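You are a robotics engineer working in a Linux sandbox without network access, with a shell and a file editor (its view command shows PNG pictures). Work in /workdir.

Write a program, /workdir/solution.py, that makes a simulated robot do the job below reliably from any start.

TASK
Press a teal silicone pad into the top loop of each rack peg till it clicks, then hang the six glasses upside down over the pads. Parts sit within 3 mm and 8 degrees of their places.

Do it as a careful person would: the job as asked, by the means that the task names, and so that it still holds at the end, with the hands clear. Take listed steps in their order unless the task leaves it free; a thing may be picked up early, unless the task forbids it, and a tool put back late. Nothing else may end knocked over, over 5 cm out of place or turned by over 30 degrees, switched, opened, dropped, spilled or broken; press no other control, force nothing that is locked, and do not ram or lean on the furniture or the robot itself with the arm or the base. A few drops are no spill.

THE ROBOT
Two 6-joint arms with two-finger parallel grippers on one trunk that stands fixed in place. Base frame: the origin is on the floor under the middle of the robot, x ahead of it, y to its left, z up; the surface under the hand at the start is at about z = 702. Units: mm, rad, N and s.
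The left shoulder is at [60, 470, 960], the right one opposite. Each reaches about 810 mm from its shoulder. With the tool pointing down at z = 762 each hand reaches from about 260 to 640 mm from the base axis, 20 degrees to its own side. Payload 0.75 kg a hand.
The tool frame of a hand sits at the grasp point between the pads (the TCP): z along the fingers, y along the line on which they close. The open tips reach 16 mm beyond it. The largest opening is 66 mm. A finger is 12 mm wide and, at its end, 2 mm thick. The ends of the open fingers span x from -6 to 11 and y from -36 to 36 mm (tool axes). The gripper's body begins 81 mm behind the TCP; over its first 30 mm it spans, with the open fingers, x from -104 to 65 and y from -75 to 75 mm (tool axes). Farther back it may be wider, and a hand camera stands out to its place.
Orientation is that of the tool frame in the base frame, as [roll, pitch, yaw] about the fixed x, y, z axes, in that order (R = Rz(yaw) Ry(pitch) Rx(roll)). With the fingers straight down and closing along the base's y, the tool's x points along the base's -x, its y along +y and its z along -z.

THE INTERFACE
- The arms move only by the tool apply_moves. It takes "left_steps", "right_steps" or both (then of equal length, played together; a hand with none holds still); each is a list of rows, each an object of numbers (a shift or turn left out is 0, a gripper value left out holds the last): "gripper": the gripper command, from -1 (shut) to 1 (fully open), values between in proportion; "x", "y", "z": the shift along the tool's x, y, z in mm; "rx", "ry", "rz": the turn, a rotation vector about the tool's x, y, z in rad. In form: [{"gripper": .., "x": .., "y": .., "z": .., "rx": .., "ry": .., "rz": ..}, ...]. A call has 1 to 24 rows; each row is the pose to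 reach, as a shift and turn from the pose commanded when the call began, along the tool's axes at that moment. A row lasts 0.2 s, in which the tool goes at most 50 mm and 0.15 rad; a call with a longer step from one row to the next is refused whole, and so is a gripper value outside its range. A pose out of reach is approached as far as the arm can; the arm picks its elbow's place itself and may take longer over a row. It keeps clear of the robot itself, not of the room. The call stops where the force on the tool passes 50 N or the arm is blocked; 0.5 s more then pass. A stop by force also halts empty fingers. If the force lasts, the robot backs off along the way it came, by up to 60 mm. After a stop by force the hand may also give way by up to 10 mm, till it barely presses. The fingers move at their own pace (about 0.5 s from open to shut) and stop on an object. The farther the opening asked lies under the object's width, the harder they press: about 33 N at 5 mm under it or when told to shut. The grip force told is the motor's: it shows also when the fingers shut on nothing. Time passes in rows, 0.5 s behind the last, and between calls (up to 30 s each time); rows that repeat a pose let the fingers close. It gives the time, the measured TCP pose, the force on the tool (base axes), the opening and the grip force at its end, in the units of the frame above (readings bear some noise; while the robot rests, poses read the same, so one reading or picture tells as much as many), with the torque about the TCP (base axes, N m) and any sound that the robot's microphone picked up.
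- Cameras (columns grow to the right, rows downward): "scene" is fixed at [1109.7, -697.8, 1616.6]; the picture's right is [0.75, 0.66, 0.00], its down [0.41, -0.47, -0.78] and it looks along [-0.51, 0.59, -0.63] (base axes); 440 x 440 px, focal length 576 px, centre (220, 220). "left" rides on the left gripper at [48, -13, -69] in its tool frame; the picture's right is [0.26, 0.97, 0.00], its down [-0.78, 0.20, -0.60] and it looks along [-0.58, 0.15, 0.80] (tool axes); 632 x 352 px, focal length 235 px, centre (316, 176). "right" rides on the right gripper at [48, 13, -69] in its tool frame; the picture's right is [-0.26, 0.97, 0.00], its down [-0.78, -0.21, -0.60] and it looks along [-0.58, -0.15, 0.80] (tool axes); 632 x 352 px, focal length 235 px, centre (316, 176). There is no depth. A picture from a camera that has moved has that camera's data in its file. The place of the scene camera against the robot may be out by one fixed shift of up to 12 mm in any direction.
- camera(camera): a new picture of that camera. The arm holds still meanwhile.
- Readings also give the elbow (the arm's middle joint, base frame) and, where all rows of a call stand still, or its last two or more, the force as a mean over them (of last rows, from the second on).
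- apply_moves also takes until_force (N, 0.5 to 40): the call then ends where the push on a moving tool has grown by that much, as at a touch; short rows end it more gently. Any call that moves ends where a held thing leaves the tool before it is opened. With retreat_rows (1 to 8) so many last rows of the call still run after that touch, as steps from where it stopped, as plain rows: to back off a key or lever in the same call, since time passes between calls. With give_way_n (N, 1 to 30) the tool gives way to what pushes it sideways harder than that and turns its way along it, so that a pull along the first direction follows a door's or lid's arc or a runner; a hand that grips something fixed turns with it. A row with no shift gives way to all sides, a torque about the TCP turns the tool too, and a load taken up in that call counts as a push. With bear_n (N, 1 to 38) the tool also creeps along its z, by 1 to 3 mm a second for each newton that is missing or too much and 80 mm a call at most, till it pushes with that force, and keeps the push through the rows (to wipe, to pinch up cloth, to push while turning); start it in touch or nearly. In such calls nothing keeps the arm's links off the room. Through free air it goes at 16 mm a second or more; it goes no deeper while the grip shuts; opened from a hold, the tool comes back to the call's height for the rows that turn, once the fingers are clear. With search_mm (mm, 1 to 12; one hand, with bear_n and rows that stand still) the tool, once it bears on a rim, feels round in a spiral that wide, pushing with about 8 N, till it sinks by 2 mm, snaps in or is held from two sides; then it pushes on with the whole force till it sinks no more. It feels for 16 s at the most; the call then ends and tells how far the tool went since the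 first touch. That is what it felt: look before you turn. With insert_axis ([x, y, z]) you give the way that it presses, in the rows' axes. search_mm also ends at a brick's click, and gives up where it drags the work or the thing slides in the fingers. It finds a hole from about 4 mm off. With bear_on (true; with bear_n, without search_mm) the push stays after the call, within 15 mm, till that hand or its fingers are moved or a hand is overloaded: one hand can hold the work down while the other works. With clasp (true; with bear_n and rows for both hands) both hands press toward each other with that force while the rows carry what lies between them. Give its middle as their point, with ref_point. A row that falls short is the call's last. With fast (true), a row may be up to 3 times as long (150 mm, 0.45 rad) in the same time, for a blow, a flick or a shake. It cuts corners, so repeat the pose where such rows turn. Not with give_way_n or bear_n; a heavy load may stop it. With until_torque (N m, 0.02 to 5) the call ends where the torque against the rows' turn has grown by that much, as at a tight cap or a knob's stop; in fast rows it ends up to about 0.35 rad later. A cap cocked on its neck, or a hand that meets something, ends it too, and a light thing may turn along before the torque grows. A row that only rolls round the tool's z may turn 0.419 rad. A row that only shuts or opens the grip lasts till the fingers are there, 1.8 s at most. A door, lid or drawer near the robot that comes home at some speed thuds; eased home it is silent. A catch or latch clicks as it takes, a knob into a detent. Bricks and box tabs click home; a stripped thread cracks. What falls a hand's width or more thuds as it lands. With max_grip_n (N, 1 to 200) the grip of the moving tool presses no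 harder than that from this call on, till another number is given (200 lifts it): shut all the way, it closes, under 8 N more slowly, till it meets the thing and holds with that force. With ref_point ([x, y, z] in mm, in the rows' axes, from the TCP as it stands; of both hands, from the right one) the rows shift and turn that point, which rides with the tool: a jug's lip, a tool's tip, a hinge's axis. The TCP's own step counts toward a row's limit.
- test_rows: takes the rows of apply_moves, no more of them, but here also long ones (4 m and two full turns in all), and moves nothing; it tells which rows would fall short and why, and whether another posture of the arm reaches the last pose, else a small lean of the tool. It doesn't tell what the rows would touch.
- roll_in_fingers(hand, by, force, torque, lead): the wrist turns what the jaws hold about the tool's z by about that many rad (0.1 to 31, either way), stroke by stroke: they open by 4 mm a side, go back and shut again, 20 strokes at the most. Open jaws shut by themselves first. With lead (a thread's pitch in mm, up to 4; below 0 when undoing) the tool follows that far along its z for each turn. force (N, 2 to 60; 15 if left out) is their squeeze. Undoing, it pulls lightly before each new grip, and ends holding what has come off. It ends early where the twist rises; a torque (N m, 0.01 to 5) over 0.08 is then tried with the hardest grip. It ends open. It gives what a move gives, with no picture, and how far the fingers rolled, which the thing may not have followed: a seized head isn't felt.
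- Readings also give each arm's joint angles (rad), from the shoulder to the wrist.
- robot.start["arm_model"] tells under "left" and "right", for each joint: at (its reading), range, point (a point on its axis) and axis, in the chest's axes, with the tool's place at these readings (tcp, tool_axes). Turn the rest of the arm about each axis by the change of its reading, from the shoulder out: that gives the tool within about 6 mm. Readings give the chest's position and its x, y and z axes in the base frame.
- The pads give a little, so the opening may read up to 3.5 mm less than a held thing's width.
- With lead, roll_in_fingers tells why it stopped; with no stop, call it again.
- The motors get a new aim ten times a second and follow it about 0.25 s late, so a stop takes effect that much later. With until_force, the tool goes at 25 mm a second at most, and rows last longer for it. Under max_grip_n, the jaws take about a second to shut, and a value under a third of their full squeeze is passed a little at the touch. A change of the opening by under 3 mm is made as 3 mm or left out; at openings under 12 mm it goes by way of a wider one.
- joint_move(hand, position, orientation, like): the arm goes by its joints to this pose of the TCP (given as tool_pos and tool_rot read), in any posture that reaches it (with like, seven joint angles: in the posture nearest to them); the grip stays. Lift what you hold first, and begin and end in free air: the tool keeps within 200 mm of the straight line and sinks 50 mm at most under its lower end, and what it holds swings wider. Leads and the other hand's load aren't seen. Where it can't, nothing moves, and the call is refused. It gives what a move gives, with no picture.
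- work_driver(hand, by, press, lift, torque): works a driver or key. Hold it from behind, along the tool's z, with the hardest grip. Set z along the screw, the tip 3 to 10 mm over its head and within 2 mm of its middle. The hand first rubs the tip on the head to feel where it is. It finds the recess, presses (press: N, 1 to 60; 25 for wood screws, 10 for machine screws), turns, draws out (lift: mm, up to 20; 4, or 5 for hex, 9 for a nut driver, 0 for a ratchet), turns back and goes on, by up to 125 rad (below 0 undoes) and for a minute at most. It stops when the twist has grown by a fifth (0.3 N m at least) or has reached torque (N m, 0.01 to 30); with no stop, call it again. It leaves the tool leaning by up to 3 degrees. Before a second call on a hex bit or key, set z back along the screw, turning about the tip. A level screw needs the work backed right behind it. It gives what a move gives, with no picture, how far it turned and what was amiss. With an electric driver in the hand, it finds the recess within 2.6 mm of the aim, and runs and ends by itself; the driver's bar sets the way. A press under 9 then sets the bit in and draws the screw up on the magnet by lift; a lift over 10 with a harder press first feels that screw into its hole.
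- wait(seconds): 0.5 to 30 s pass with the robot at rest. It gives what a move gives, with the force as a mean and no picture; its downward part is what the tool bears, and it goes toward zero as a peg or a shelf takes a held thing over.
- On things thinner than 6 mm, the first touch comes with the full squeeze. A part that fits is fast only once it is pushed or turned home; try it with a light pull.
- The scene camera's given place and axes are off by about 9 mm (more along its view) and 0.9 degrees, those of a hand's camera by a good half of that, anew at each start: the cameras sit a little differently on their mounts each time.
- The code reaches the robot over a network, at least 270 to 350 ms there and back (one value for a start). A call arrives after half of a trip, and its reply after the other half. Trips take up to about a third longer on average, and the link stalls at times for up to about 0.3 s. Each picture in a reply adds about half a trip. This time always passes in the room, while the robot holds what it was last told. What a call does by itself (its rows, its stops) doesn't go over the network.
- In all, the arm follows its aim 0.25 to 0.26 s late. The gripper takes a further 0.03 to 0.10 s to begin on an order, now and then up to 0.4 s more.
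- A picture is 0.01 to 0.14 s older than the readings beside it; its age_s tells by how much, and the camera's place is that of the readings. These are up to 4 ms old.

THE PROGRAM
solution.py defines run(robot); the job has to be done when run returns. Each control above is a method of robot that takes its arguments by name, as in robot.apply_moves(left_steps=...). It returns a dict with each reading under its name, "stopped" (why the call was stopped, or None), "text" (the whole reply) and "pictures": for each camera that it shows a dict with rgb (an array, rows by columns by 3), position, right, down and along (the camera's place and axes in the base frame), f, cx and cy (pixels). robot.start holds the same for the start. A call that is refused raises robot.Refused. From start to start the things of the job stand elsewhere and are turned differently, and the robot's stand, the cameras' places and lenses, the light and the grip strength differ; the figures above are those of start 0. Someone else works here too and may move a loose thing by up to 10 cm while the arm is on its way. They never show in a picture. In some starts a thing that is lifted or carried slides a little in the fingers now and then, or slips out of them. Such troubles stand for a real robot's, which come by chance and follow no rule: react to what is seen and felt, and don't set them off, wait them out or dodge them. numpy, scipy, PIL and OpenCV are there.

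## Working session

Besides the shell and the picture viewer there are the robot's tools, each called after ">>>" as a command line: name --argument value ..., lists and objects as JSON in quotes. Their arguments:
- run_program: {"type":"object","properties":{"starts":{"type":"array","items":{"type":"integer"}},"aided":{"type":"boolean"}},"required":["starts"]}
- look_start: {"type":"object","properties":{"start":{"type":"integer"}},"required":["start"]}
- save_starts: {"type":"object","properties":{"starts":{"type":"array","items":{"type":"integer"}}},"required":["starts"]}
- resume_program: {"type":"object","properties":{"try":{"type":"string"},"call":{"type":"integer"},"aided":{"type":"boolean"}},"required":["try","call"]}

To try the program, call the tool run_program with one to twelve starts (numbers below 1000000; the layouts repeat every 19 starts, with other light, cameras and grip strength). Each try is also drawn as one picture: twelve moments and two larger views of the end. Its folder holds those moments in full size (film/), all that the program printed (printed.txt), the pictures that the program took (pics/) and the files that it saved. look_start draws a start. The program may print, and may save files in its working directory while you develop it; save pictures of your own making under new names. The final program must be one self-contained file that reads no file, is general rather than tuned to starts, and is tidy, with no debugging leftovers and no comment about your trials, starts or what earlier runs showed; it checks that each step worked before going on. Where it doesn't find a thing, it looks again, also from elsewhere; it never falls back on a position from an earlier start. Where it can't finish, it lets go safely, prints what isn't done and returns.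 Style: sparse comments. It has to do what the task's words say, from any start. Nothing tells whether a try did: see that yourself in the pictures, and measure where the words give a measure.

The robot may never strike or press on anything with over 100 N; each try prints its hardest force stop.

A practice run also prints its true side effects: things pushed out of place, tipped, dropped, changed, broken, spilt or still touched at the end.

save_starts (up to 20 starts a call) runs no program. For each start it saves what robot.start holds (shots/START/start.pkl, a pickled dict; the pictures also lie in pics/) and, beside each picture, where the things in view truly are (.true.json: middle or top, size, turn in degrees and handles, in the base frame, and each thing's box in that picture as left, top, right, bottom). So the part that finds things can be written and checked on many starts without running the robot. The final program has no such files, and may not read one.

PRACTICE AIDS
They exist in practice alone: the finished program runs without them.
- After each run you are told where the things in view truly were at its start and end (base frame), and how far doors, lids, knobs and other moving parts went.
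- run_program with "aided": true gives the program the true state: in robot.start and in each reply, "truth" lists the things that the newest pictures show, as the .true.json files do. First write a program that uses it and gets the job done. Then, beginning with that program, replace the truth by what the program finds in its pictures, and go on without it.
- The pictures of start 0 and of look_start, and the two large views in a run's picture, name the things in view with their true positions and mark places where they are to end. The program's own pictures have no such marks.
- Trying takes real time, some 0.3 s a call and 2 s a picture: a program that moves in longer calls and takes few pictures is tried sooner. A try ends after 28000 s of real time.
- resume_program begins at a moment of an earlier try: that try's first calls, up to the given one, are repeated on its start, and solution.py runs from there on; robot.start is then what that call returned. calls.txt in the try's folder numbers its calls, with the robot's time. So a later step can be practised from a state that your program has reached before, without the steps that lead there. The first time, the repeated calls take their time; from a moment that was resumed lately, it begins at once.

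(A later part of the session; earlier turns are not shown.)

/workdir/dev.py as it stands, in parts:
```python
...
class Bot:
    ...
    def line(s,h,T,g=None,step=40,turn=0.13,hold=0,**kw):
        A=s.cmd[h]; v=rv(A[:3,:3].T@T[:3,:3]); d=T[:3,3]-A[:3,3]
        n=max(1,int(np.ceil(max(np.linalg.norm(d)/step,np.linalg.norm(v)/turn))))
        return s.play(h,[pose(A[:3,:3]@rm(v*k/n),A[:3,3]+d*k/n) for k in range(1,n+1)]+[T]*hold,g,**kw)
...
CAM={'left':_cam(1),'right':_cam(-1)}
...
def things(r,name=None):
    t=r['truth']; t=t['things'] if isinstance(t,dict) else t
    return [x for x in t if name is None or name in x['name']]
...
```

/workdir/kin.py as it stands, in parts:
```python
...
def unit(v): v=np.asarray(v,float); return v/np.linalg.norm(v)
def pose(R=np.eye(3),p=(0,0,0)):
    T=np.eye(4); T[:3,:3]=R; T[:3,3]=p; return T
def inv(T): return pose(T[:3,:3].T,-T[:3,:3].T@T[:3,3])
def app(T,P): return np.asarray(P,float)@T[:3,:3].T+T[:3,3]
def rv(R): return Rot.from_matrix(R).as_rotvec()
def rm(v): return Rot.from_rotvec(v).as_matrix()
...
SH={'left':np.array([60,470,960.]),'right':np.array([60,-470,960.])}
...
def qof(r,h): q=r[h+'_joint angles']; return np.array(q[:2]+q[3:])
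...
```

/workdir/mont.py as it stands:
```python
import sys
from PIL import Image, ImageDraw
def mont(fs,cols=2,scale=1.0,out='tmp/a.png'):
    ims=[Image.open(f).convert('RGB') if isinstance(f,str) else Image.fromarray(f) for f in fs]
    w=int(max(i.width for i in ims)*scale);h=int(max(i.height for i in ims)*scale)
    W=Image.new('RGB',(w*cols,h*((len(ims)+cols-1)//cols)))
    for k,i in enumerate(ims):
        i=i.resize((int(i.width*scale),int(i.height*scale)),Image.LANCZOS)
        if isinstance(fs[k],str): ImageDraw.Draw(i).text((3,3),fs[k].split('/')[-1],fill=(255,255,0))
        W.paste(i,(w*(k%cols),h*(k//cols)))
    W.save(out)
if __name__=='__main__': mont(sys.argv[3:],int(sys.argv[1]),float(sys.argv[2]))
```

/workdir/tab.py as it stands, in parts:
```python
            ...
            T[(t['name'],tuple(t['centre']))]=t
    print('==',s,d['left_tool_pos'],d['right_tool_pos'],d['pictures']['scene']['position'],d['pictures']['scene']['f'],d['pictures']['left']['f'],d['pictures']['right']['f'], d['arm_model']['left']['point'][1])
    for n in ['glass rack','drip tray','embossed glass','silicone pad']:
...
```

View /workdir/tmp/a.png

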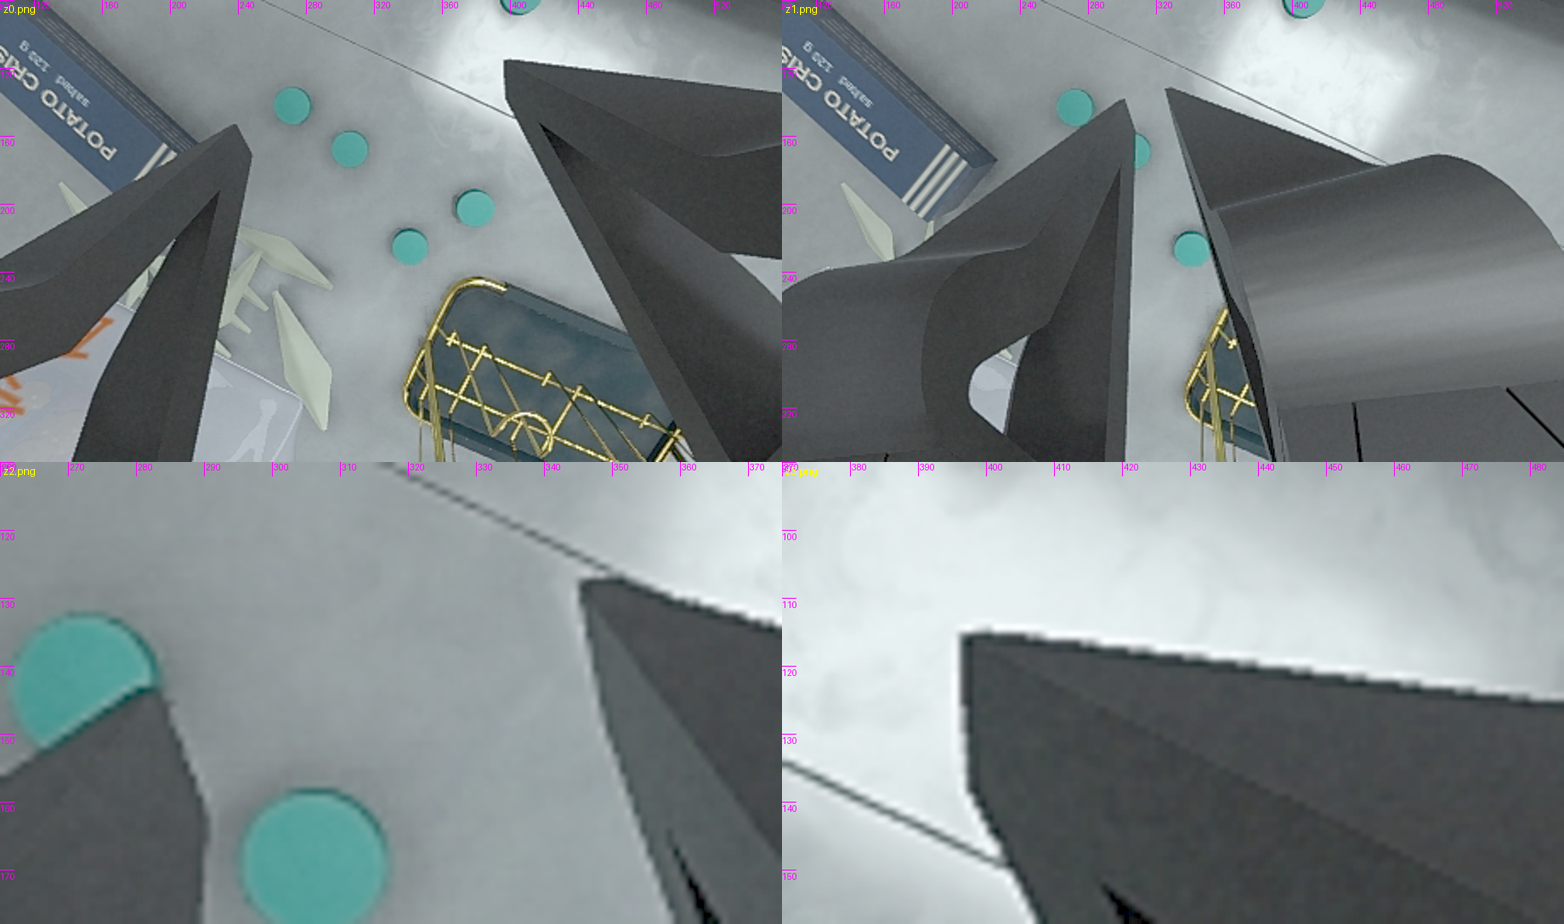

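```bash
cd /workdir && cat > fing.py <<'EOF'
from dev import *
import cv2,glob,sys
from scipy.optimize import least_squares
from scipy import ndimage as ndi
from mont import mont
F=235.2; CXY=np.array([315.5,175.5])
def pix(c): return c[...,:2]/np.maximum(c[...,2:],1)*F+CXY
def proj(C,X): return pix(app(inv(C),X))
def sample(img,uv): return ndi.map_coordinates(img,[uv[...,1],uv[...,0]],order=1,mode='nearest')
def twist(d): return pose(rm(d[:3]),d[3:6])
G0=dict(xa=8.5,xb=-3.5,t=2,dx1=.3,dy1=.45,dx3=-.35,dy3=0,w0=0)
def edges(w,g):
    X=[];Tn=[]
    for s in (-1,1):
        y=w/2+g['w0']
        for a,d,ts in (((g['xa'],y+g['t'],16),(-g['dx1'],-g['dy1'],1),-np.linspace(2,26,12)),((g['xa'],y,16),(g['xb']-g['xa'],0,0),np.linspace(.15,.85,6)),((g['xb'],y,16),(g['dx3'],g['dy3'],-1),np.linspace(2,56,18))):
            X.append((np.array(a)+np.outer(ts,d))*[1,s,1]); Tn.append(np.tile(unit(d)*[1,s,1]*-s,(len(ts),1)))
    return np.vstack(X),np.vstack(Tn)
def normals(C,X,Tn):
    uv=proj(C,X); t=proj(C,X+Tn*.5)-uv; t/=np.linalg.norm(t,axis=1)[:,None]+1e-9
    return uv,t[:,::-1]*[1,-1]
def grey(rgb): return rgb.astype(np.float32).mean(2)
def coarse(ims,ws,C0,g):
    rng=np.random.default_rng(0); mu=np.zeros(6); sd0=np.array([.012]*3+[5,5,6.]); cov=np.diag(sd0**2)
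    E=[edges(w,g) for w in ws]; N=[normals(C0,*e)[1] for e in E]
    for sg in (14,10,7,5,3.5,2.5,2):
        d=rng.multivariate_normal(mu,cov,1500); R=C0[:3,:3]@Rot.from_rotvec(d[:,:3]).as_matrix(); p=app(C0,d[:,3:]); sc=0
        for im,(X,Tn),n in zip(ims,E,N):
            L=ndi.gaussian_filter(np.log(np.minimum(im,110)+15),sg*.6); uv=pix((X[None]-p[:,None])@R)
            sc=sc+np.clip(sample(L,uv+n*sg)-sample(L,uv-n*sg),-.1,.6).mean(1)
        top=d[np.argsort(-sc)[:100]]; mu=top.mean(0); cov=np.cov(top.T)*1.5
    return C0@twist(mu)
def match(im,C,X,Tn,rng):
    uv,n=normals(C,X,Tn); s=np.arange(-rng-3,rng+3.01,.5); t=n[:,::-1]*[1,-1]
    pr=np.mean([sample(im,(uv+a*t)[:,None]+s[None,:,None]*n[:,None]) for a in (-1.5,-.5,.5,1.5)],0)
    r=ndi.gaussian_filter1d(pr,2,axis=1,order=1,mode='nearest'); j=np.argmax(r[:,6:-6]/(pr[:,3:-9]+15),1)+6; i=np.arange(len(j))
    for _ in range(3): j=np.clip(j+(r[i,j+1]>r[i,j]).astype(int)-(r[i,j-1]>r[i,j]),2,len(s)-3)
    a,b,c=r[i,j-1],r[i,j],r[i,j+1]; ok=(b>1.2)&(b>=a)&(b>c)&(uv[:,1]<346)
    d=s[j]+.25*(a-c)/np.minimum(a-2*b+c,-1e-6)
    return ok,(uv+d[:,None]*n)[ok],n[ok]
def res(C,w,g,m): return ((proj(C,edges(w,g)[0][m[0]])-m[1])*m[2]).sum(1)
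SD=np.array([.009]*3+[4,4,5.])
def fit(ims,ws,h,g):
    C=coarse(ims,ws,CAM[h],g); E=inv(CAM[h])@C; x=np.r_[rv(E[:3,:3]),E[:3,3]]
    for rng in (8,4,2):
        ms=[match(im,C,*edges(w,g),rng) for im,w in zip(ims,ws)]
        s=least_squares(lambda x:np.concatenate([res(CAM[h]@twist(x),w,g,m) for w,m in zip(ws,ms)]+[x/SD*.3]),x,loss='soft_l1',f_scale=rng/6); x=s.x; C=CAM[h]@twist(x)
    return x,ms,np.median(np.abs(s.fun))
def draw(rgb,C,X,k=2):
    im=cv2.resize((255*(rgb/255.)**.6).astype(np.uint8),None,fx=k,fy=k,interpolation=cv2.INTER_CUBIC)
    for u in proj(C,X): cv2.circle(im,tuple(np.round(((u+.5)*k-.5)*16).astype(int).clip(-99999,99999).tolist()),20,(255,0,0),-1,cv2.LINE_AA,4)
    return im
if __name__=='__main__':
    V=[]; g=dict(G0)
    for f in sorted(glob.glob('runs/008*/log.pkl')):
        L=pickle.load(open(f,'rb'))
        for h in SH:
            l=[e for e in L if e[0]=='finger' and e[1]==h][:3]
            V.append([f,h,[e[2]['pictures'][h]['rgb'] for e in l],[e[3][h+'_width'] for e in l]])
    keys=list(g); n=len(keys)
    for it in range(3):
        R=[fit([grey(i) for i in v[2]],v[3],v[1],g) for v in V]
        def allres(x):
            q=dict(zip(keys,x[:n])); o=[]
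            for i,(v,r) in enumerate(zip(V,R)):
                d=x[n+6*i:n+6*i+6]; o+=[res(CAM[v[1]]@twist(d),w,q,m) for w,m in zip(v[3],r[1])]+[d/SD*.2]
            return np.concatenate(o)
        s=least_squares(allres,np.concatenate([[g[k] for k in keys]]+[r[0] for r in R]),loss='soft_l1',f_scale=.4,max_nfev=20); g=dict(zip(keys,s.x[:n]))
        print({k:round(float(v),3) for k,v in g.items()},np.median(np.abs(s.fun)))
    for i,(v,r) in enumerate(zip(V,R)): print(v[0][9:17],v[1],v[3],s.x[n+6*i:n+6*i+3]/D,s.x[n+6*i+3:n+6*i+6],[int(m[0].sum()) for m in r[1]],round(r[2],2))
    mont([draw(V[i][2][k],CAM[V[i][1]]@twist(s.x[n+6*i:n+6*i+6]),edges(V[i][3][k],g)[0]) for i,k in ((0,0),(1,1),(2,2),(3,0))],2,.65)
EOF
time python3 fing.py
```

```text
{'xa': 11.895, 'xb': 2.562, 't': 6.265, 'dx1': 0.225, 'dy1': 0.454, 'dx3': -0.395, 'dy3': 0.004, 'w0': -0.361} 0.4198159451260205
{'xa': 12.805, 'xb': 4.786, 't': 5.087, 'dx1': 0.142, 'dy1': 0.637, 'dx3': -0.383, 'dy3': 0.004, 'w0': -0.481} 0.358065377481727
{'xa': 12.859, 'xb': 4.306, 't': 3.391, 'dx1': 0.112, 'dy1': 0.696, 'dx3': -0.355, 'dy3': 0.004, 'w0': -0.417} 0.32212510180006354
start0/l left [66.0, 46.1, 26.0] [-0.213  6.363  0.967] [-6.634 -4.377 -1.205] [54, 63, 64] 0.37
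start0/l right [66.0, 46.1, 26.0] [ 0.102 -6.564 -0.981] [ 1.93  -6.899 12.267] [48, 55, 52] 0.3
start1/l left [66.0, 46.0, 26.0] [-0.869  6.304  1.598] [-8.746 -7.404  1.961] [57, 57, 59] 0.53
start1/l right [66.0, 46.0, 26.0] [-0.354 -6.234 -1.621] [ 7.922 -6.674 -0.434] [52, 59, 58] 0.22
start17/ left [66.1, 45.9, 26.0] [-0.418  6.388  1.107] [-4.136 -4.872  1.272] [54, 60, 61] 0.3
start17/ right [66.1, 45.9, 26.0] [ 0.096 -5.629 -1.713] [ 3.148  1.931 10.858] [49, 60, 58] 0.26
start2/l left [65.9, 46.1, 25.9] [0.164 5.094 1.237] [-7.155  1.029  3.206] [57, 58, 60] 0.29
start2/l right [65.9, 46.1, 25.9] [ 0.357 -4.517 -1.78 ] [10.694 -0.402 14.919] [52, 59, 56] 0.57
start3/l left [66.0, 46.0, 25.9] [-0.755  7.455  2.016] [-10.31   -9.245   6.266] [61, 60, 55] 0.54
start3/l right [66.0, 46.0, 25.9] [-0.438 -6.094 -1.592] [ 6.761 -7.407  2.342] [54, 59, 52] 0.26
start4/l left [65.9, 46.0, 26.0] [0.101 6.144 1.11 ] [-3.088 -4.352 10.197] [52, 60, 60] 0.44
start4/l right [65.9, 46.0, 26.0] [ 0.177 -5.82  -1.31 ] [ 4.011 -3.083  2.245] [53, 58, 58] 0.28
real	0m26.414s
user	0m30.114s
sys	0m0.216s
```

View /workdir/tmp/a.png

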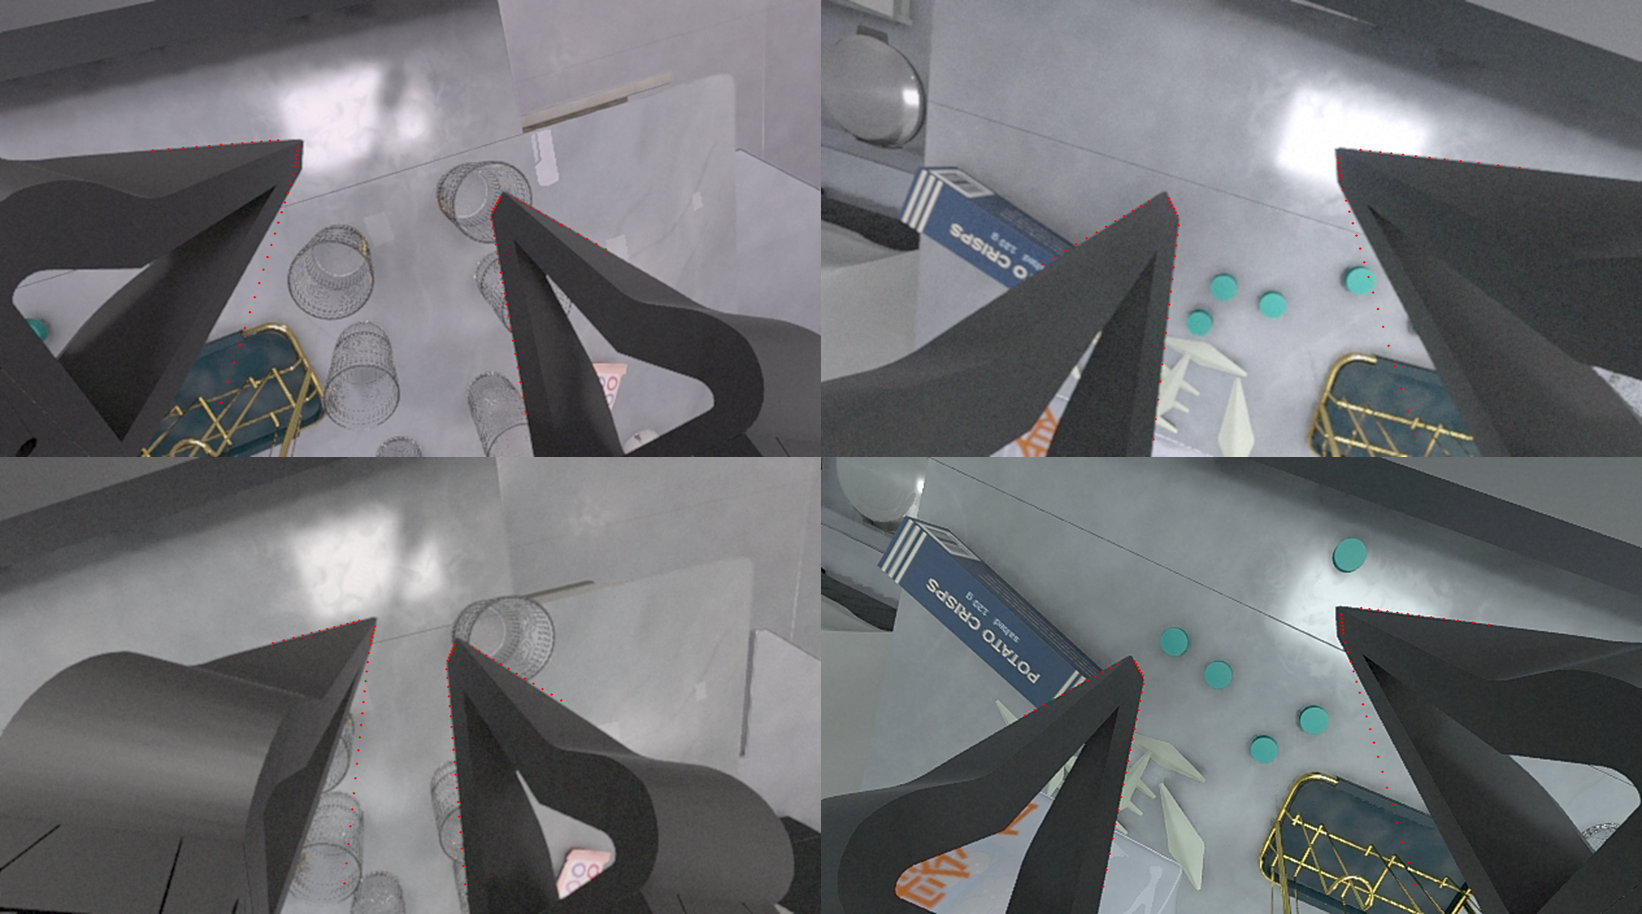

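```bash
cd /workdir && cat > t1.py <<'EOF'
from fing import *
R=CAM['right'][:3,:3]
def pl(a,b): return unit(R@np.cross(np.r_[(np.array(a)-CXY)/F,1],np.r_[(np.array(b)-CXY)/F,1]))
for A,B in ((((247.5,171),(213,352)),((397.5,139),(512,352))),(((238,153),(100,232)),((402,115),(560,134))),(((307.5,158),(301,352)),((397.5,139),(512,352)))):
    d=np.cross(pl(*A)*[1,-1,1],pl(*B)); print(d/-d[2])
EOF
python3 t1.py
```

```text
[-0.396  0.119 -1.   ]
[ 0.23   0.391 -1.   ]
[-0.312  0.089 -1.   ]
```

```bash
cd /workdir && sed -i 's/^G0=.*/G0=dict(xa=8.5,xb=-3.5,t=2,dx1=.23,dy1=.39,dx3=-.39,dy3=0.115,w0=0)/' fing.py && time python3 fing.py
```

```text
{'xa': 10.614, 'xb': 0.796, 't': 2.097, 'dx1': 0.18, 'dy1': 0.438, 'dx3': -0.387, 'dy3': 0.102, 'w0': -0.024} 0.09223799632185303
{'xa': 9.919, 'xb': 0.124, 't': 1.981, 'dx1': 0.203, 'dy1': 0.437, 'dx3': -0.364, 'dy3': 0.102, 'w0': -0.026} 0.07977388318703242
{'xa': 9.918, 'xb': 0.122, 't': 1.967, 'dx1': 0.203, 'dy1': 0.437, 'dx3': -0.362, 'dy3': 0.101, 'w0': -0.023} 0.07993598258872484
start0/l left [66.0, 46.1, 26.0] [ 0.156  0.412 -0.479] [ 2.927  0.407 -4.548] [70, 69, 70] 0.08
start0/l right [66.0, 46.1, 26.0] [ 0.14  -0.558  0.395] [-6.317 -3.064 10.673] [68, 69, 65] 0.1
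start1/l left [66.0, 46.0, 26.0] [-0.189  0.431  0.006] [-0.147 -1.701 -3.226] [69, 71, 72] 0.08
start1/l right [66.0, 46.0, 26.0] [ 0.152 -0.048 -0.183] [-1.705 -1.642 -3.897] [70, 68, 68] 0.06
start17/ left [66.1, 45.9, 26.0] [ 0.04  -0.012 -0.221] [ 6.143 -0.223 -0.907] [72, 70, 70] 0.08
start17/ right [66.1, 45.9, 26.0] [-0.655 -0.679 -0.099] [-3.861  4.528  9.332] [72, 72, 70] 0.1
start2/l left [65.9, 46.1, 25.9] [-0.137 -0.02  -0.358] [0.827 4.325 1.17 ] [72, 68, 66] 0.1
start2/l right [65.9, 46.1, 25.9] [-0.247 -0.233 -0.171] [ 5.125  2.181 13.822] [68, 71, 69] 0.12
start3/l left [66.0, 46.0, 25.9] [-0.081  1.313  0.601] [-1.262 -4.26   3.475] [72, 72, 71] 0.07
start3/l right [66.0, 46.0, 25.9] [ 0.098  0.22  -0.199] [-2.91  -2.555 -0.347] [71, 69, 69] 0.06
start4/l left [65.9, 46.0, 26.0] [ 0.022  0.284 -0.349] [ 5.449 -0.873  9.116] [70, 68, 72] 0.1
start4/l right [65.9, 46.0, 26.0] [0.357 0.188 0.11 ] [-5.298  1.201 -0.186] [72, 72, 70] 0.06
real	0m21.725s
user	0m24.249s
sys	0m0.128s
```

View /workdir/tmp/a.png

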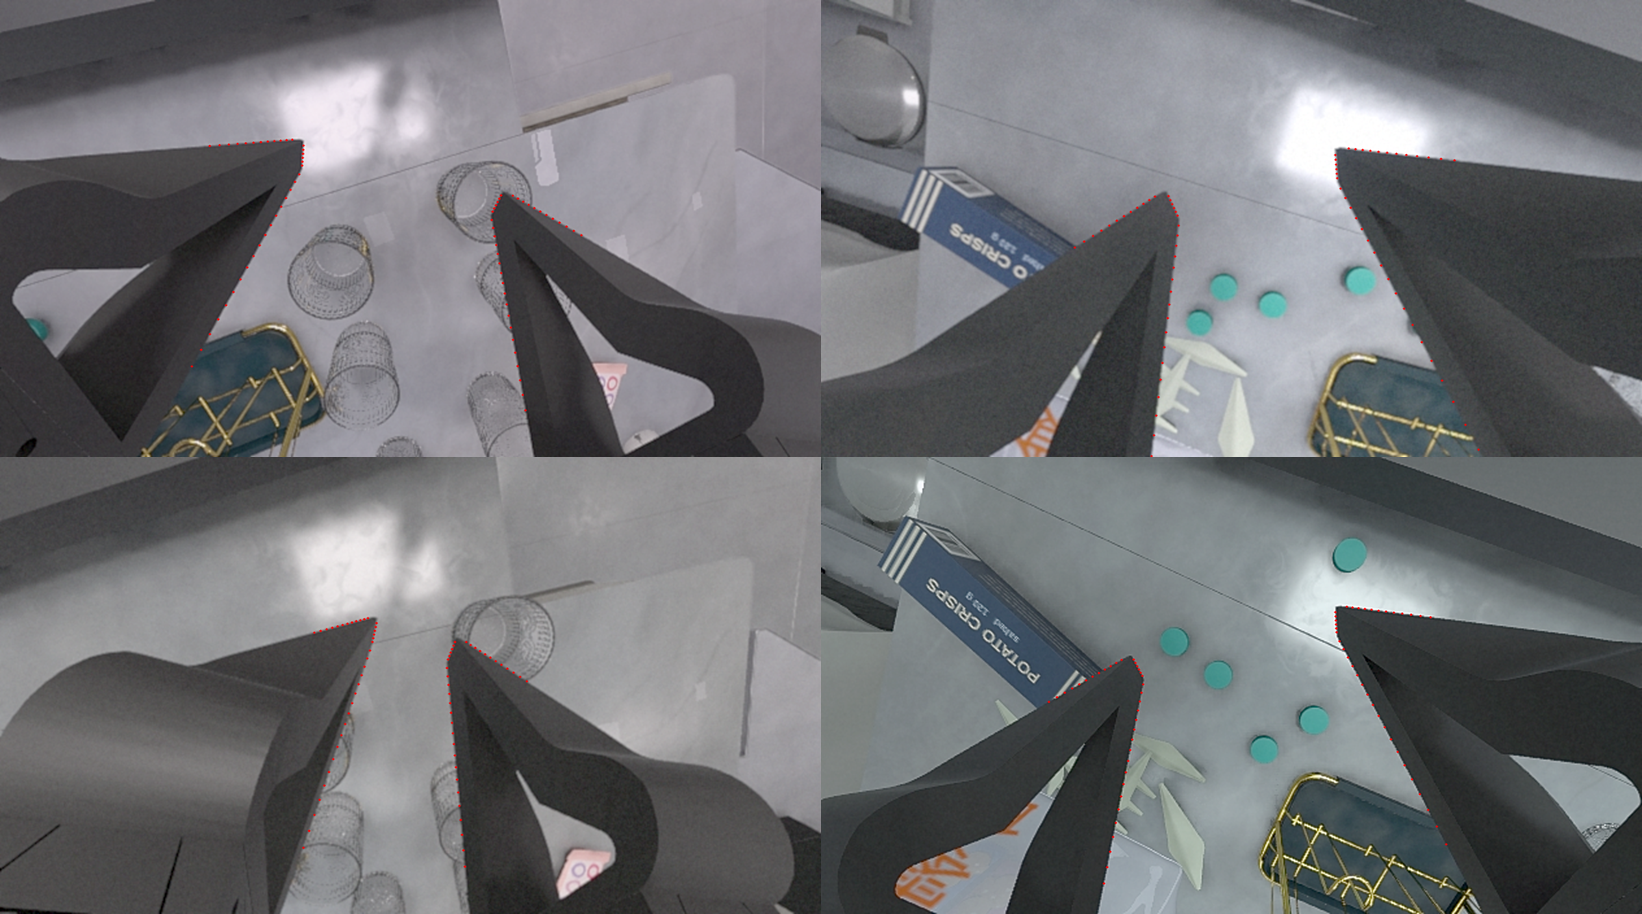

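```bash
cd /workdir && sed -i 's/^G0=.*/G0=dict(xa=9.92,xb=.12,t=1.97,dx1=.203,dy1=.437,dx3=-.362,dy3=0.101,w0=0)/' fing.py && cat > star.py <<'EOF'
from fing import *
HE1={'left':CAM['left']@twist(np.r_[np.array([-.189,.431,.006])*D,-.147,-1.7,-3.226]),'right':CAM['right']@twist(np.r_[np.array([.152,-.048,-.183])*D,-1.705,-1.642,-3.897])}
def star(rgb,r,box=None):
    im=cv2.GaussianBlur(np.log(grey(rgb)+20),(0,0),.6); gx=cv2.Scharr(im,-1,1,0)/32; gy=cv2.Scharr(im,-1,0,1)/32
    m=gx*gx+gy*gy+.015**2; a=(gx*gx-gy*gy)/m; b=2*gx*gy/m
    y,x=np.mgrid[-r:r+1,-r:r+1].astype(np.float32); q=x*x+y*y; w=((q>9)&(q<=r*r))/np.sqrt(q+30); w/=w.sum(); q+=1e-6
    S=-cv2.filter2D(a,-1,w*(x*x-y*y)/q)-cv2.filter2D(b,-1,w*2*x*y/q)
    S[:,:230]=0;S[:,400:]=0;S[190:]=0
    v,u=np.unravel_index(S.argmax(),S.shape)
    return np.array([u,v],float),S.max(),S
if __name__=='__main__':
    out=[]
    for f in ['runs/011_start1/pics/017_right.png','runs/012_start1/pics/032_right.png','runs/012_start1/pics/048_right.png','runs/015_start1/pics/100_right.png']:
        rgb=cv2.imread(f)[...,::-1].copy(); uv,s,S=star(rgb,35); print(uv,s)
        C=HE1['right']; d=C[:3,:3]@np.r_[(uv-CXY)/F,1]
        X=[]
        for z in (13,):
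            c=C[:3,3]+d*(z-C[2,3])/d[2]; print(c); t=np.linspace(0,6.283,60)
            X+=[c[None],c+np.c_[31*np.cos(t),31*np.sin(t),0*t],c+np.c_[34*np.cos(t),34*np.sin(t),0*t+7]]
        out.append(draw(rgb,C,np.vstack(X),4)[0:900,800:1750])
    mont(out[1:3],2,.85)
EOF
python3 star.py
```

```text
[307.  94.] 0.2623977
[27.373  2.597 13.   ]
[314. 143.] 0.28192955
[ 7.867 -0.043 13.   ]
[316. 150.] 0.25455794
[ 4.522 -0.084 13.   ]
[335. 124.] 0.18627234
[13.754  9.828 13.   ]
```

View /workdir/tmp/a.png

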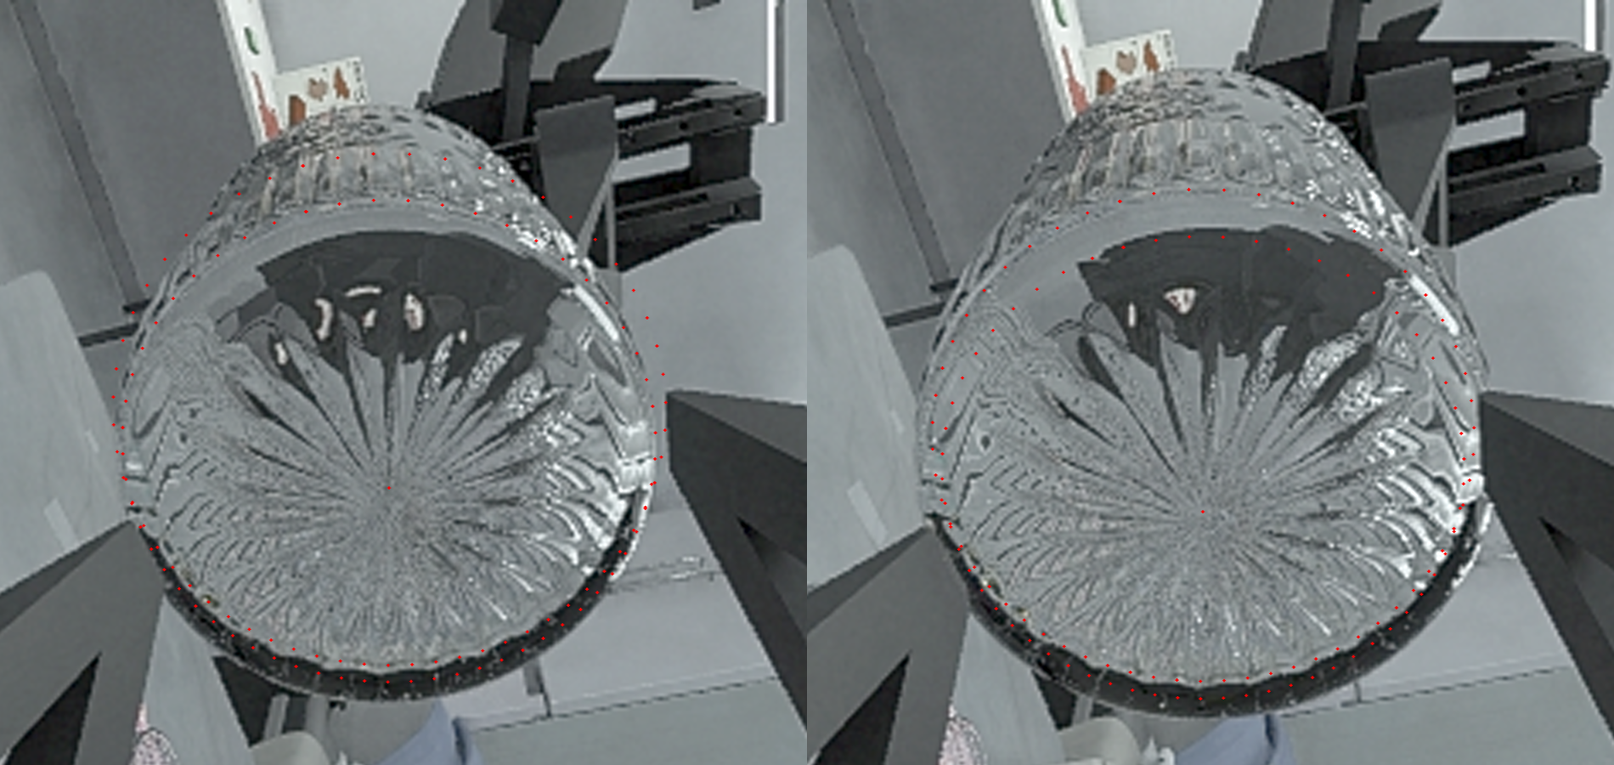

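```bash
cd /workdir && cat > solution.py <<'EOF'
import sys,os; sys.path.insert(0,'/workdir')
from star import *
def run(robot):
    robot.start=robot.wait(seconds=.5)
    b=Bot(robot); h='right'; R=aim(90*D,90*D,90*D); C=HE1[h]
    b.cmd[h]=pose(b.T(h)[:3,:3],(300,-130,845))
    f=open('probe.txt','w')
    def rep(tag):
        r=b.pic(h); uv,s,_=star(r['pictures'][h]['rgb'],35); d=C[:3,:3]@np.r_[(uv-CXY)/F,1]; c=C[:3,3]+d*(b.T(h)[2,3]-816.6-C[2,3])/d[2]
        t=[(t['centre'],t['tilt']) for t in things(r,'glass') if t['centre'][0]<330]
        print(tag,c.round(1),t,b.T(h)[:3,3],b.last['right_force'][2],b.last['right_width'],b.last['right_grip_force'],file=f); return c
    p=np.array([292,-166,0.]); b.line(h,pose(R,p+[0,0,862]),g=1,hold=2)
    def at(z): return pose(R,p+[0,0,z])
    for z in (834,832,830,829,828,827):
        b.line(h,at(z),step=8); c=rep(z); p+=R@[c[0]-4.5,c[1],0]*.8
    for z in (825,824,823,822,821,820,818,816,813,810):
        b.line(h,at(z),step=8); c=rep(z); p+=R@[c[0]-4.5,c[1],0]*.6
        b.line(h,b.cmd[h],g=.7,hold=5,max_grip_n=4); rep('soft')
        if z in (822,818,810): b.line(h,b.cmd[h],g=.7,hold=3,max_grip_n=200); rep('full')
        b.line(h,b.cmd[h],g=1,hold=2,max_grip_n=200)
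    b.line(h,b.cmd[h],g=-1,hold=2); rep('shut')
    for k in range(4): b.line(h,at(850),hold=20,step=10); rep('lift')
EOF
```

```text
(no output)
```

>>> resume_program --try "014_start1" --call 65 --aided true

```text
start 1: the program ran to its end; ended at 209 s after 81 calls; force stops 0; side effects: none; picture: runs/019_start1/film.png
truly, at the start (base frame, mm): embossed glass middle [371.0, 392.0, 764.0], turned 136.0 degrees; embossed glass middle [561.0, 312.0, 764.0], turned 93.0 degrees; embossed glass middle [418.0, 177.0, 764.0], turned 144.0 degrees; embossed glass middle [552.0, 142.0, 764.0], turned 24.0 degrees; embossed glass middle [695.0, 306.0, 764.0], turned 107.0 degrees; embossed glass middle [699.0, 152.0, 764.0], turned 84.0 degrees; silicone pad middle [366.0, -76.0, 720.0], turned -110.0 degrees; silicone pad middle [368.0, -395.0, 720.0], turned 88.0 degrees; silicone pad middle [212.0, -242.0, 720.0], turned -22.0 degrees; silicone pad middle [454.0, -246.0, 720.0], turned 103.0 degrees; silicone pad middle [386.0, -332.0, 720.0], turned -69.0 degrees; silicone pad middle [396.0, -205.0, 720.0], turned -6.0 degrees; glass rack middle [546.0, -65.0, 826.0], turned -91.0 degrees; drip tray middle [546.0, -65.0, 720.0], turned -91.0 degrees; folded paper middle [516.0, -364.0, 717.0], its own corners [[521.0, -301.0, 725.0], [505.0, -426.0, 712.0], [512.0, -427.0, 712.0], [526.0, -301.0, 725.0]], 100% lying open; folded paper middle [618.0, -305.0, 719.0], its own corners [[554.0, -357.0, 720.0], [652.0, -313.0, 712.0], [620.0, -271.0, 712.0], [551.0, -353.0, 720.0]], 100% lying open
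truly, at the end (base frame, mm): embossed glass middle [308.0, -138.0, 751.0], turned 157.0 degrees; embossed glass middle [561.0, 312.0, 764.0], turned 93.0 degrees; embossed glass middle [418.0, 177.0, 764.0], turned 144.0 degrees; embossed glass middle [552.0, 142.0, 764.0], turned 24.0 degrees; embossed glass middle [695.0, 306.0, 764.0], turned 107.0 degrees; embossed glass middle [699.0, 152.0, 764.0], turned 84.0 degrees; silicone pad middle [366.0, -76.0, 720.0], turned -110.0 degrees; silicone pad middle [368.0, -395.0, 720.0], turned 88.0 degrees; silicone pad middle [212.0, -242.0, 720.0], turned -22.0 degrees; silicone pad middle [454.0, -246.0, 720.0], turned 103.0 degrees; silicone pad middle [386.0, -332.0, 720.0], turned -69.0 degrees; silicone pad middle [396.0, -205.0, 720.0], turned -6.0 degrees; glass rack middle [546.0, -65.0, 826.0], turned -91.0 degrees; drip tray middle [546.0, -65.0, 720.0], turned -91.0 degrees; folded paper middle [516.0, -364.0, 717.0], its own corners [[521.0, -301.0, 725.0], [505.0, -426.0, 712.0], [512.0, -427.0, 712.0], [526.0, -301.0, 725.0]], 100% lying open; folded paper middle [618.0, -305.0, 719.0], its own corners [[554.0, -357.0, 720.0], [652.0, -313.0, 712.0], [620.0, -271.0, 712.0], [551.0, -353.0, 720.0]], 100% lying open
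```

```bash
cd /workdir && cat runs/019_start1/probe.txt | cut -c1-120
```

```text
834 [ 6.9  5.1 24.1] [([292.0, -164.0, 764.0], 180)] [ 292.5 -162.2  840.7] 3.0 65.7 0.1
832 [ 6.1  4.7 20.2] [([292.0, -164.0, 764.0], 180)] [ 292.2 -162.7  836.8] 1.8 65.7 0.0
830 [ 1.   4.8 17.6] [([292.0, -164.0, 764.0], 180)] [ 289.5 -161.2  834.2] 2.2 65.7 0.0
829 [-1.5  4.2 17.6] [([293.0, -161.0, 766.0], 177)] [ 292.  -156.1  834.2] 4.5 65.5 0.1
828 [ 1.2  2.6 18.1] [([295.0, -158.0, 769.0], 173)] [ 295.9 -150.3  834.7] 7.0 65.5 0.1
827 [-0.8  3.5 18.6] [([297.0, -156.0, 770.0], 171)] [ 298.2 -147.   835.2] 7.8 65.6 0.1
825 [-1.   3.5 18.9] [([299.0, -154.0, 771.0], 168)] [ 302.1 -143.   835.5] 11.9 66.0 0.9
soft [-1.4  2.9 18.9] [([299.0, -154.0, 771.0], 168)] [ 302.5 -142.7  835.5] 14.8 65.8 3.5
824 [-0.3  3.7 19.3] [([300.0, -153.0, 772.0], 167)] [ 304.9 -142.   835.9] 17.8 65.8 0.0
soft [-0.4  4.1 19.4] [([301.0, -152.0, 772.0], 166)] [ 306.5 -141.2  836. ] 16.1 65.0 3.2
823 [-0.1  3.7 19.1] [([302.0, -151.0, 773.0], 165)] [ 308.4 -138.9  835.7] 18.8 66.0 0.4
soft [ 0.8  4.4 19. ] [([303.0, -150.0, 773.0], 164)] [ 309.6 -138.2  835.6] 18.1 66.0 4.3
822 [-1.2  3.  19.4] [([305.0, -150.0, 774.0], 162)] [ 312.8 -137.4  836. ] 19.0 66.0 0.2
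soft [-2.1  4.2 19.5] [([306.0, -149.0, 774.0], 161)] [ 314.7 -136.3  836.1] 17.1 65.9 4.0
full [ 2.4  6.1 19.9] [([306.0, -147.0, 775.0], 160)] [ 314.9 -135.8  836.5] 16.6 59.6 11.8
821 [-0.4 11.6 17.8] [([307.0, -141.0, 776.0], 155)] [ 317.4 -129.7  834.4] 10.4 66.0 0.0
soft [-0.9  9.3 18. ] [([307.0, -142.0, 776.0], 156)] [ 316.9 -129.4  834.6] 12.3 61.5 3.4
820 [ 1.5  8.  17. ] [([308.0, -143.0, 776.0], 156)] [ 320.  -128.6  833.6] 15.4 66.0 1.2
soft [ 2.3  7.2 16.9] [([308.0, -143.0, 776.0], 156)] [ 320.4 -128.2  833.5] 15.2 65.8 3.3
818 [ 3.3  9.2 16.9] [([311.0, -142.0, 777.0], 154)] [ 325.1 -126.2  833.5] 18.0 66.0 0.5
soft [ 11.6 -29.4  16.4] [([311.0, -138.0, 777.0], 151)] [ 325.7 -123.   833. ] 16.0 62.6 4.5
full [ 3.8 12.7 16.9] [([311.0, -136.0, 777.0], 150)] [ 326.5 -122.   833.5] 18.3 58.9 8.6
816 [32.5 35.  14.1] [([314.0, -126.0, 778.0], 141)] [ 326.2 -113.5  830.7] 10.8 66.0 0.0
soft [32.  35.1 14.7] [([314.0, -128.0, 778.0], 142)] [ 325.  -111.5  831.3] 12.2 60.1 5.4
813 [27.3 19.6 -2.5] [([308.0, -138.0, 751.0], 87)] [ 305.9 -103.6  814.1] 0.5 65.9 0.0
soft [28.2 18.4 -2.2] [([308.0, -138.0, 751.0], 87)] [ 307.2 -101.1  814.4] 1.2 56.9 0.1
810 [47.2 10.3 -3.8] [([308.0, -138.0, 751.0], 87)] [301.7 -96.8 812.8] 3.7 65.9 0.0
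soft [26.1 15.5 -3.7] [([308.0, -138.0, 751.0], 87)] [301.6 -96.8 812.9] 2.6 57.0 0.0
full [47.  10.3 -3.7] [([308.0, -138.0, 751.0], 87)] [301.6 -96.8 812.9] 2.8 57.0 0.1
shut [47.4 10.1 -3.6] [([308.0, -138.0, 751.0], 87)] [302.3 -96.5 813. ] 3.7 0.0 23.0
lift [25.2  3.6 26.5] [([308.0, -138.0, 751.0], 87)] [265.3 -84.1 843.1] -3.9 0.0 22.3
lift [25.2  3.6 26.5] [([308.0, -138.0, 751.0], 87)] [265.3 -84.1 843.1] -3.3 0.0 22.7
lift [25.2  3.6 26.5] [([308.0, -138.0, 751.0], 87)] [265.3 -84.1 843.1] -4.0 0.0 22.6
lift [25.2  3.6 26.5] [([308.0, -138.0, 751.0], 87)] [265.3 -84.1 843.1] -4.4 0.0 23.0
```

```bash
cd /workdir && cat > t1.py <<'EOF'
from dev import *
import glob
import matplotlib; matplotlib.use('Agg'); import matplotlib.pyplot as plt
fig,ax=plt.subplots(2,6,figsize=(18,8))
for i,f in enumerate(sorted(glob.glob('runs/008*/log.pkl'))):
    L=pickle.load(open(f,'rb'))
    for k,h in enumerate(SH):
        l=[e for e in L if e[0]!='finger' and e[1]==h]
        qc=np.array([e[0][1] for e in l]); q=np.array([qof(e[3],h) for e in l])
        for j in range(6): ax[k,j].plot(np.diff(qc[:,j]),(q-qc)[1:,j]*1000,'.'); ax[k,j].set_ylim(-40,40); ax[k,j].grid(True)
plt.tight_layout(); plt.savefig('tmp/a.png',dpi=80)
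EOF
python3 t1.py
```

```text
Traceback (most recent call last):
  File "/workdir/t1.py", line 3, in <module>
    import matplotlib; matplotlib.use('Agg'); import matplotlib.pyplot as plt
    ^^^^^^^^^^^^^^^^^
ModuleNotFoundError: No module named 'matplotlib'
```

```bash
cd /workdir && cat > plot.py <<'EOF'
import cv2,numpy as np
COL=[(200,0,0),(0,150,0),(0,0,220),(200,130,0),(160,0,160),(0,160,160),(0,0,0),(120,120,120)]
def panel(series,title='',xl=None,yl=None,w=290,h=300,line=False):
    im=np.full((h,w,3),255,np.uint8); X=np.concatenate([s[0] for s in series]); Y=np.concatenate([s[1] for s in series])
    xl=xl or (X.min(),X.max()+1e-9); yl=yl or (Y.min(),Y.max()+1e-9)
    f=lambda x,y:(int(np.clip(8+(x-xl[0])/(xl[1]-xl[0])*(w-16),-9,9999)),int(np.clip(h-8-(y-yl[0])/(yl[1]-yl[0])*(h-30),-9,9999)))
    cv2.line(im,f(xl[0],0),f(xl[1],0),(180,)*3); cv2.line(im,f(0,yl[0]),f(0,yl[1]),(180,)*3); cv2.rectangle(im,f(xl[0],yl[0]),f(xl[1],yl[1]),(0,0,0))
    for i,(x,y) in enumerate(series):
        for a,b in zip(x,y): cv2.circle(im,f(a,b),2,COL[i%8],-1)
        if line: cv2.polylines(im,[np.array([f(a,b) for a,b in zip(x,y)])],False,COL[i%8])
    cv2.putText(im,'%s x%.3g..%.3g y%.3g..%.3g'%(title,*xl,*yl),(4,14),0,.4,(0,0,0),1,cv2.LINE_AA); return im
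EOF
cat > t1.py <<'EOF'
from dev import *
import glob
from plot import panel
from mont import mont
S={}
for i,f in enumerate(sorted(glob.glob('runs/008*/log.pkl'))):
    L=pickle.load(open(f,'rb'))
    for k,h in enumerate(SH):
        l=[e for e in L if e[0]!='finger' and e[1]==h]
        qc=np.array([e[0][1] for e in l]); q=np.array([qof(e[3],h) for e in l])
        for j in range(6): S.setdefault((h,j),[]).append((np.diff(qc[:,j]),(q-qc)[1:,j]*1000))
mont([panel(v,str(k[1]),yl=(-40,40)) for k,v in S.items()],6)
EOF
python3 t1.py
```

```text
(no output)
```

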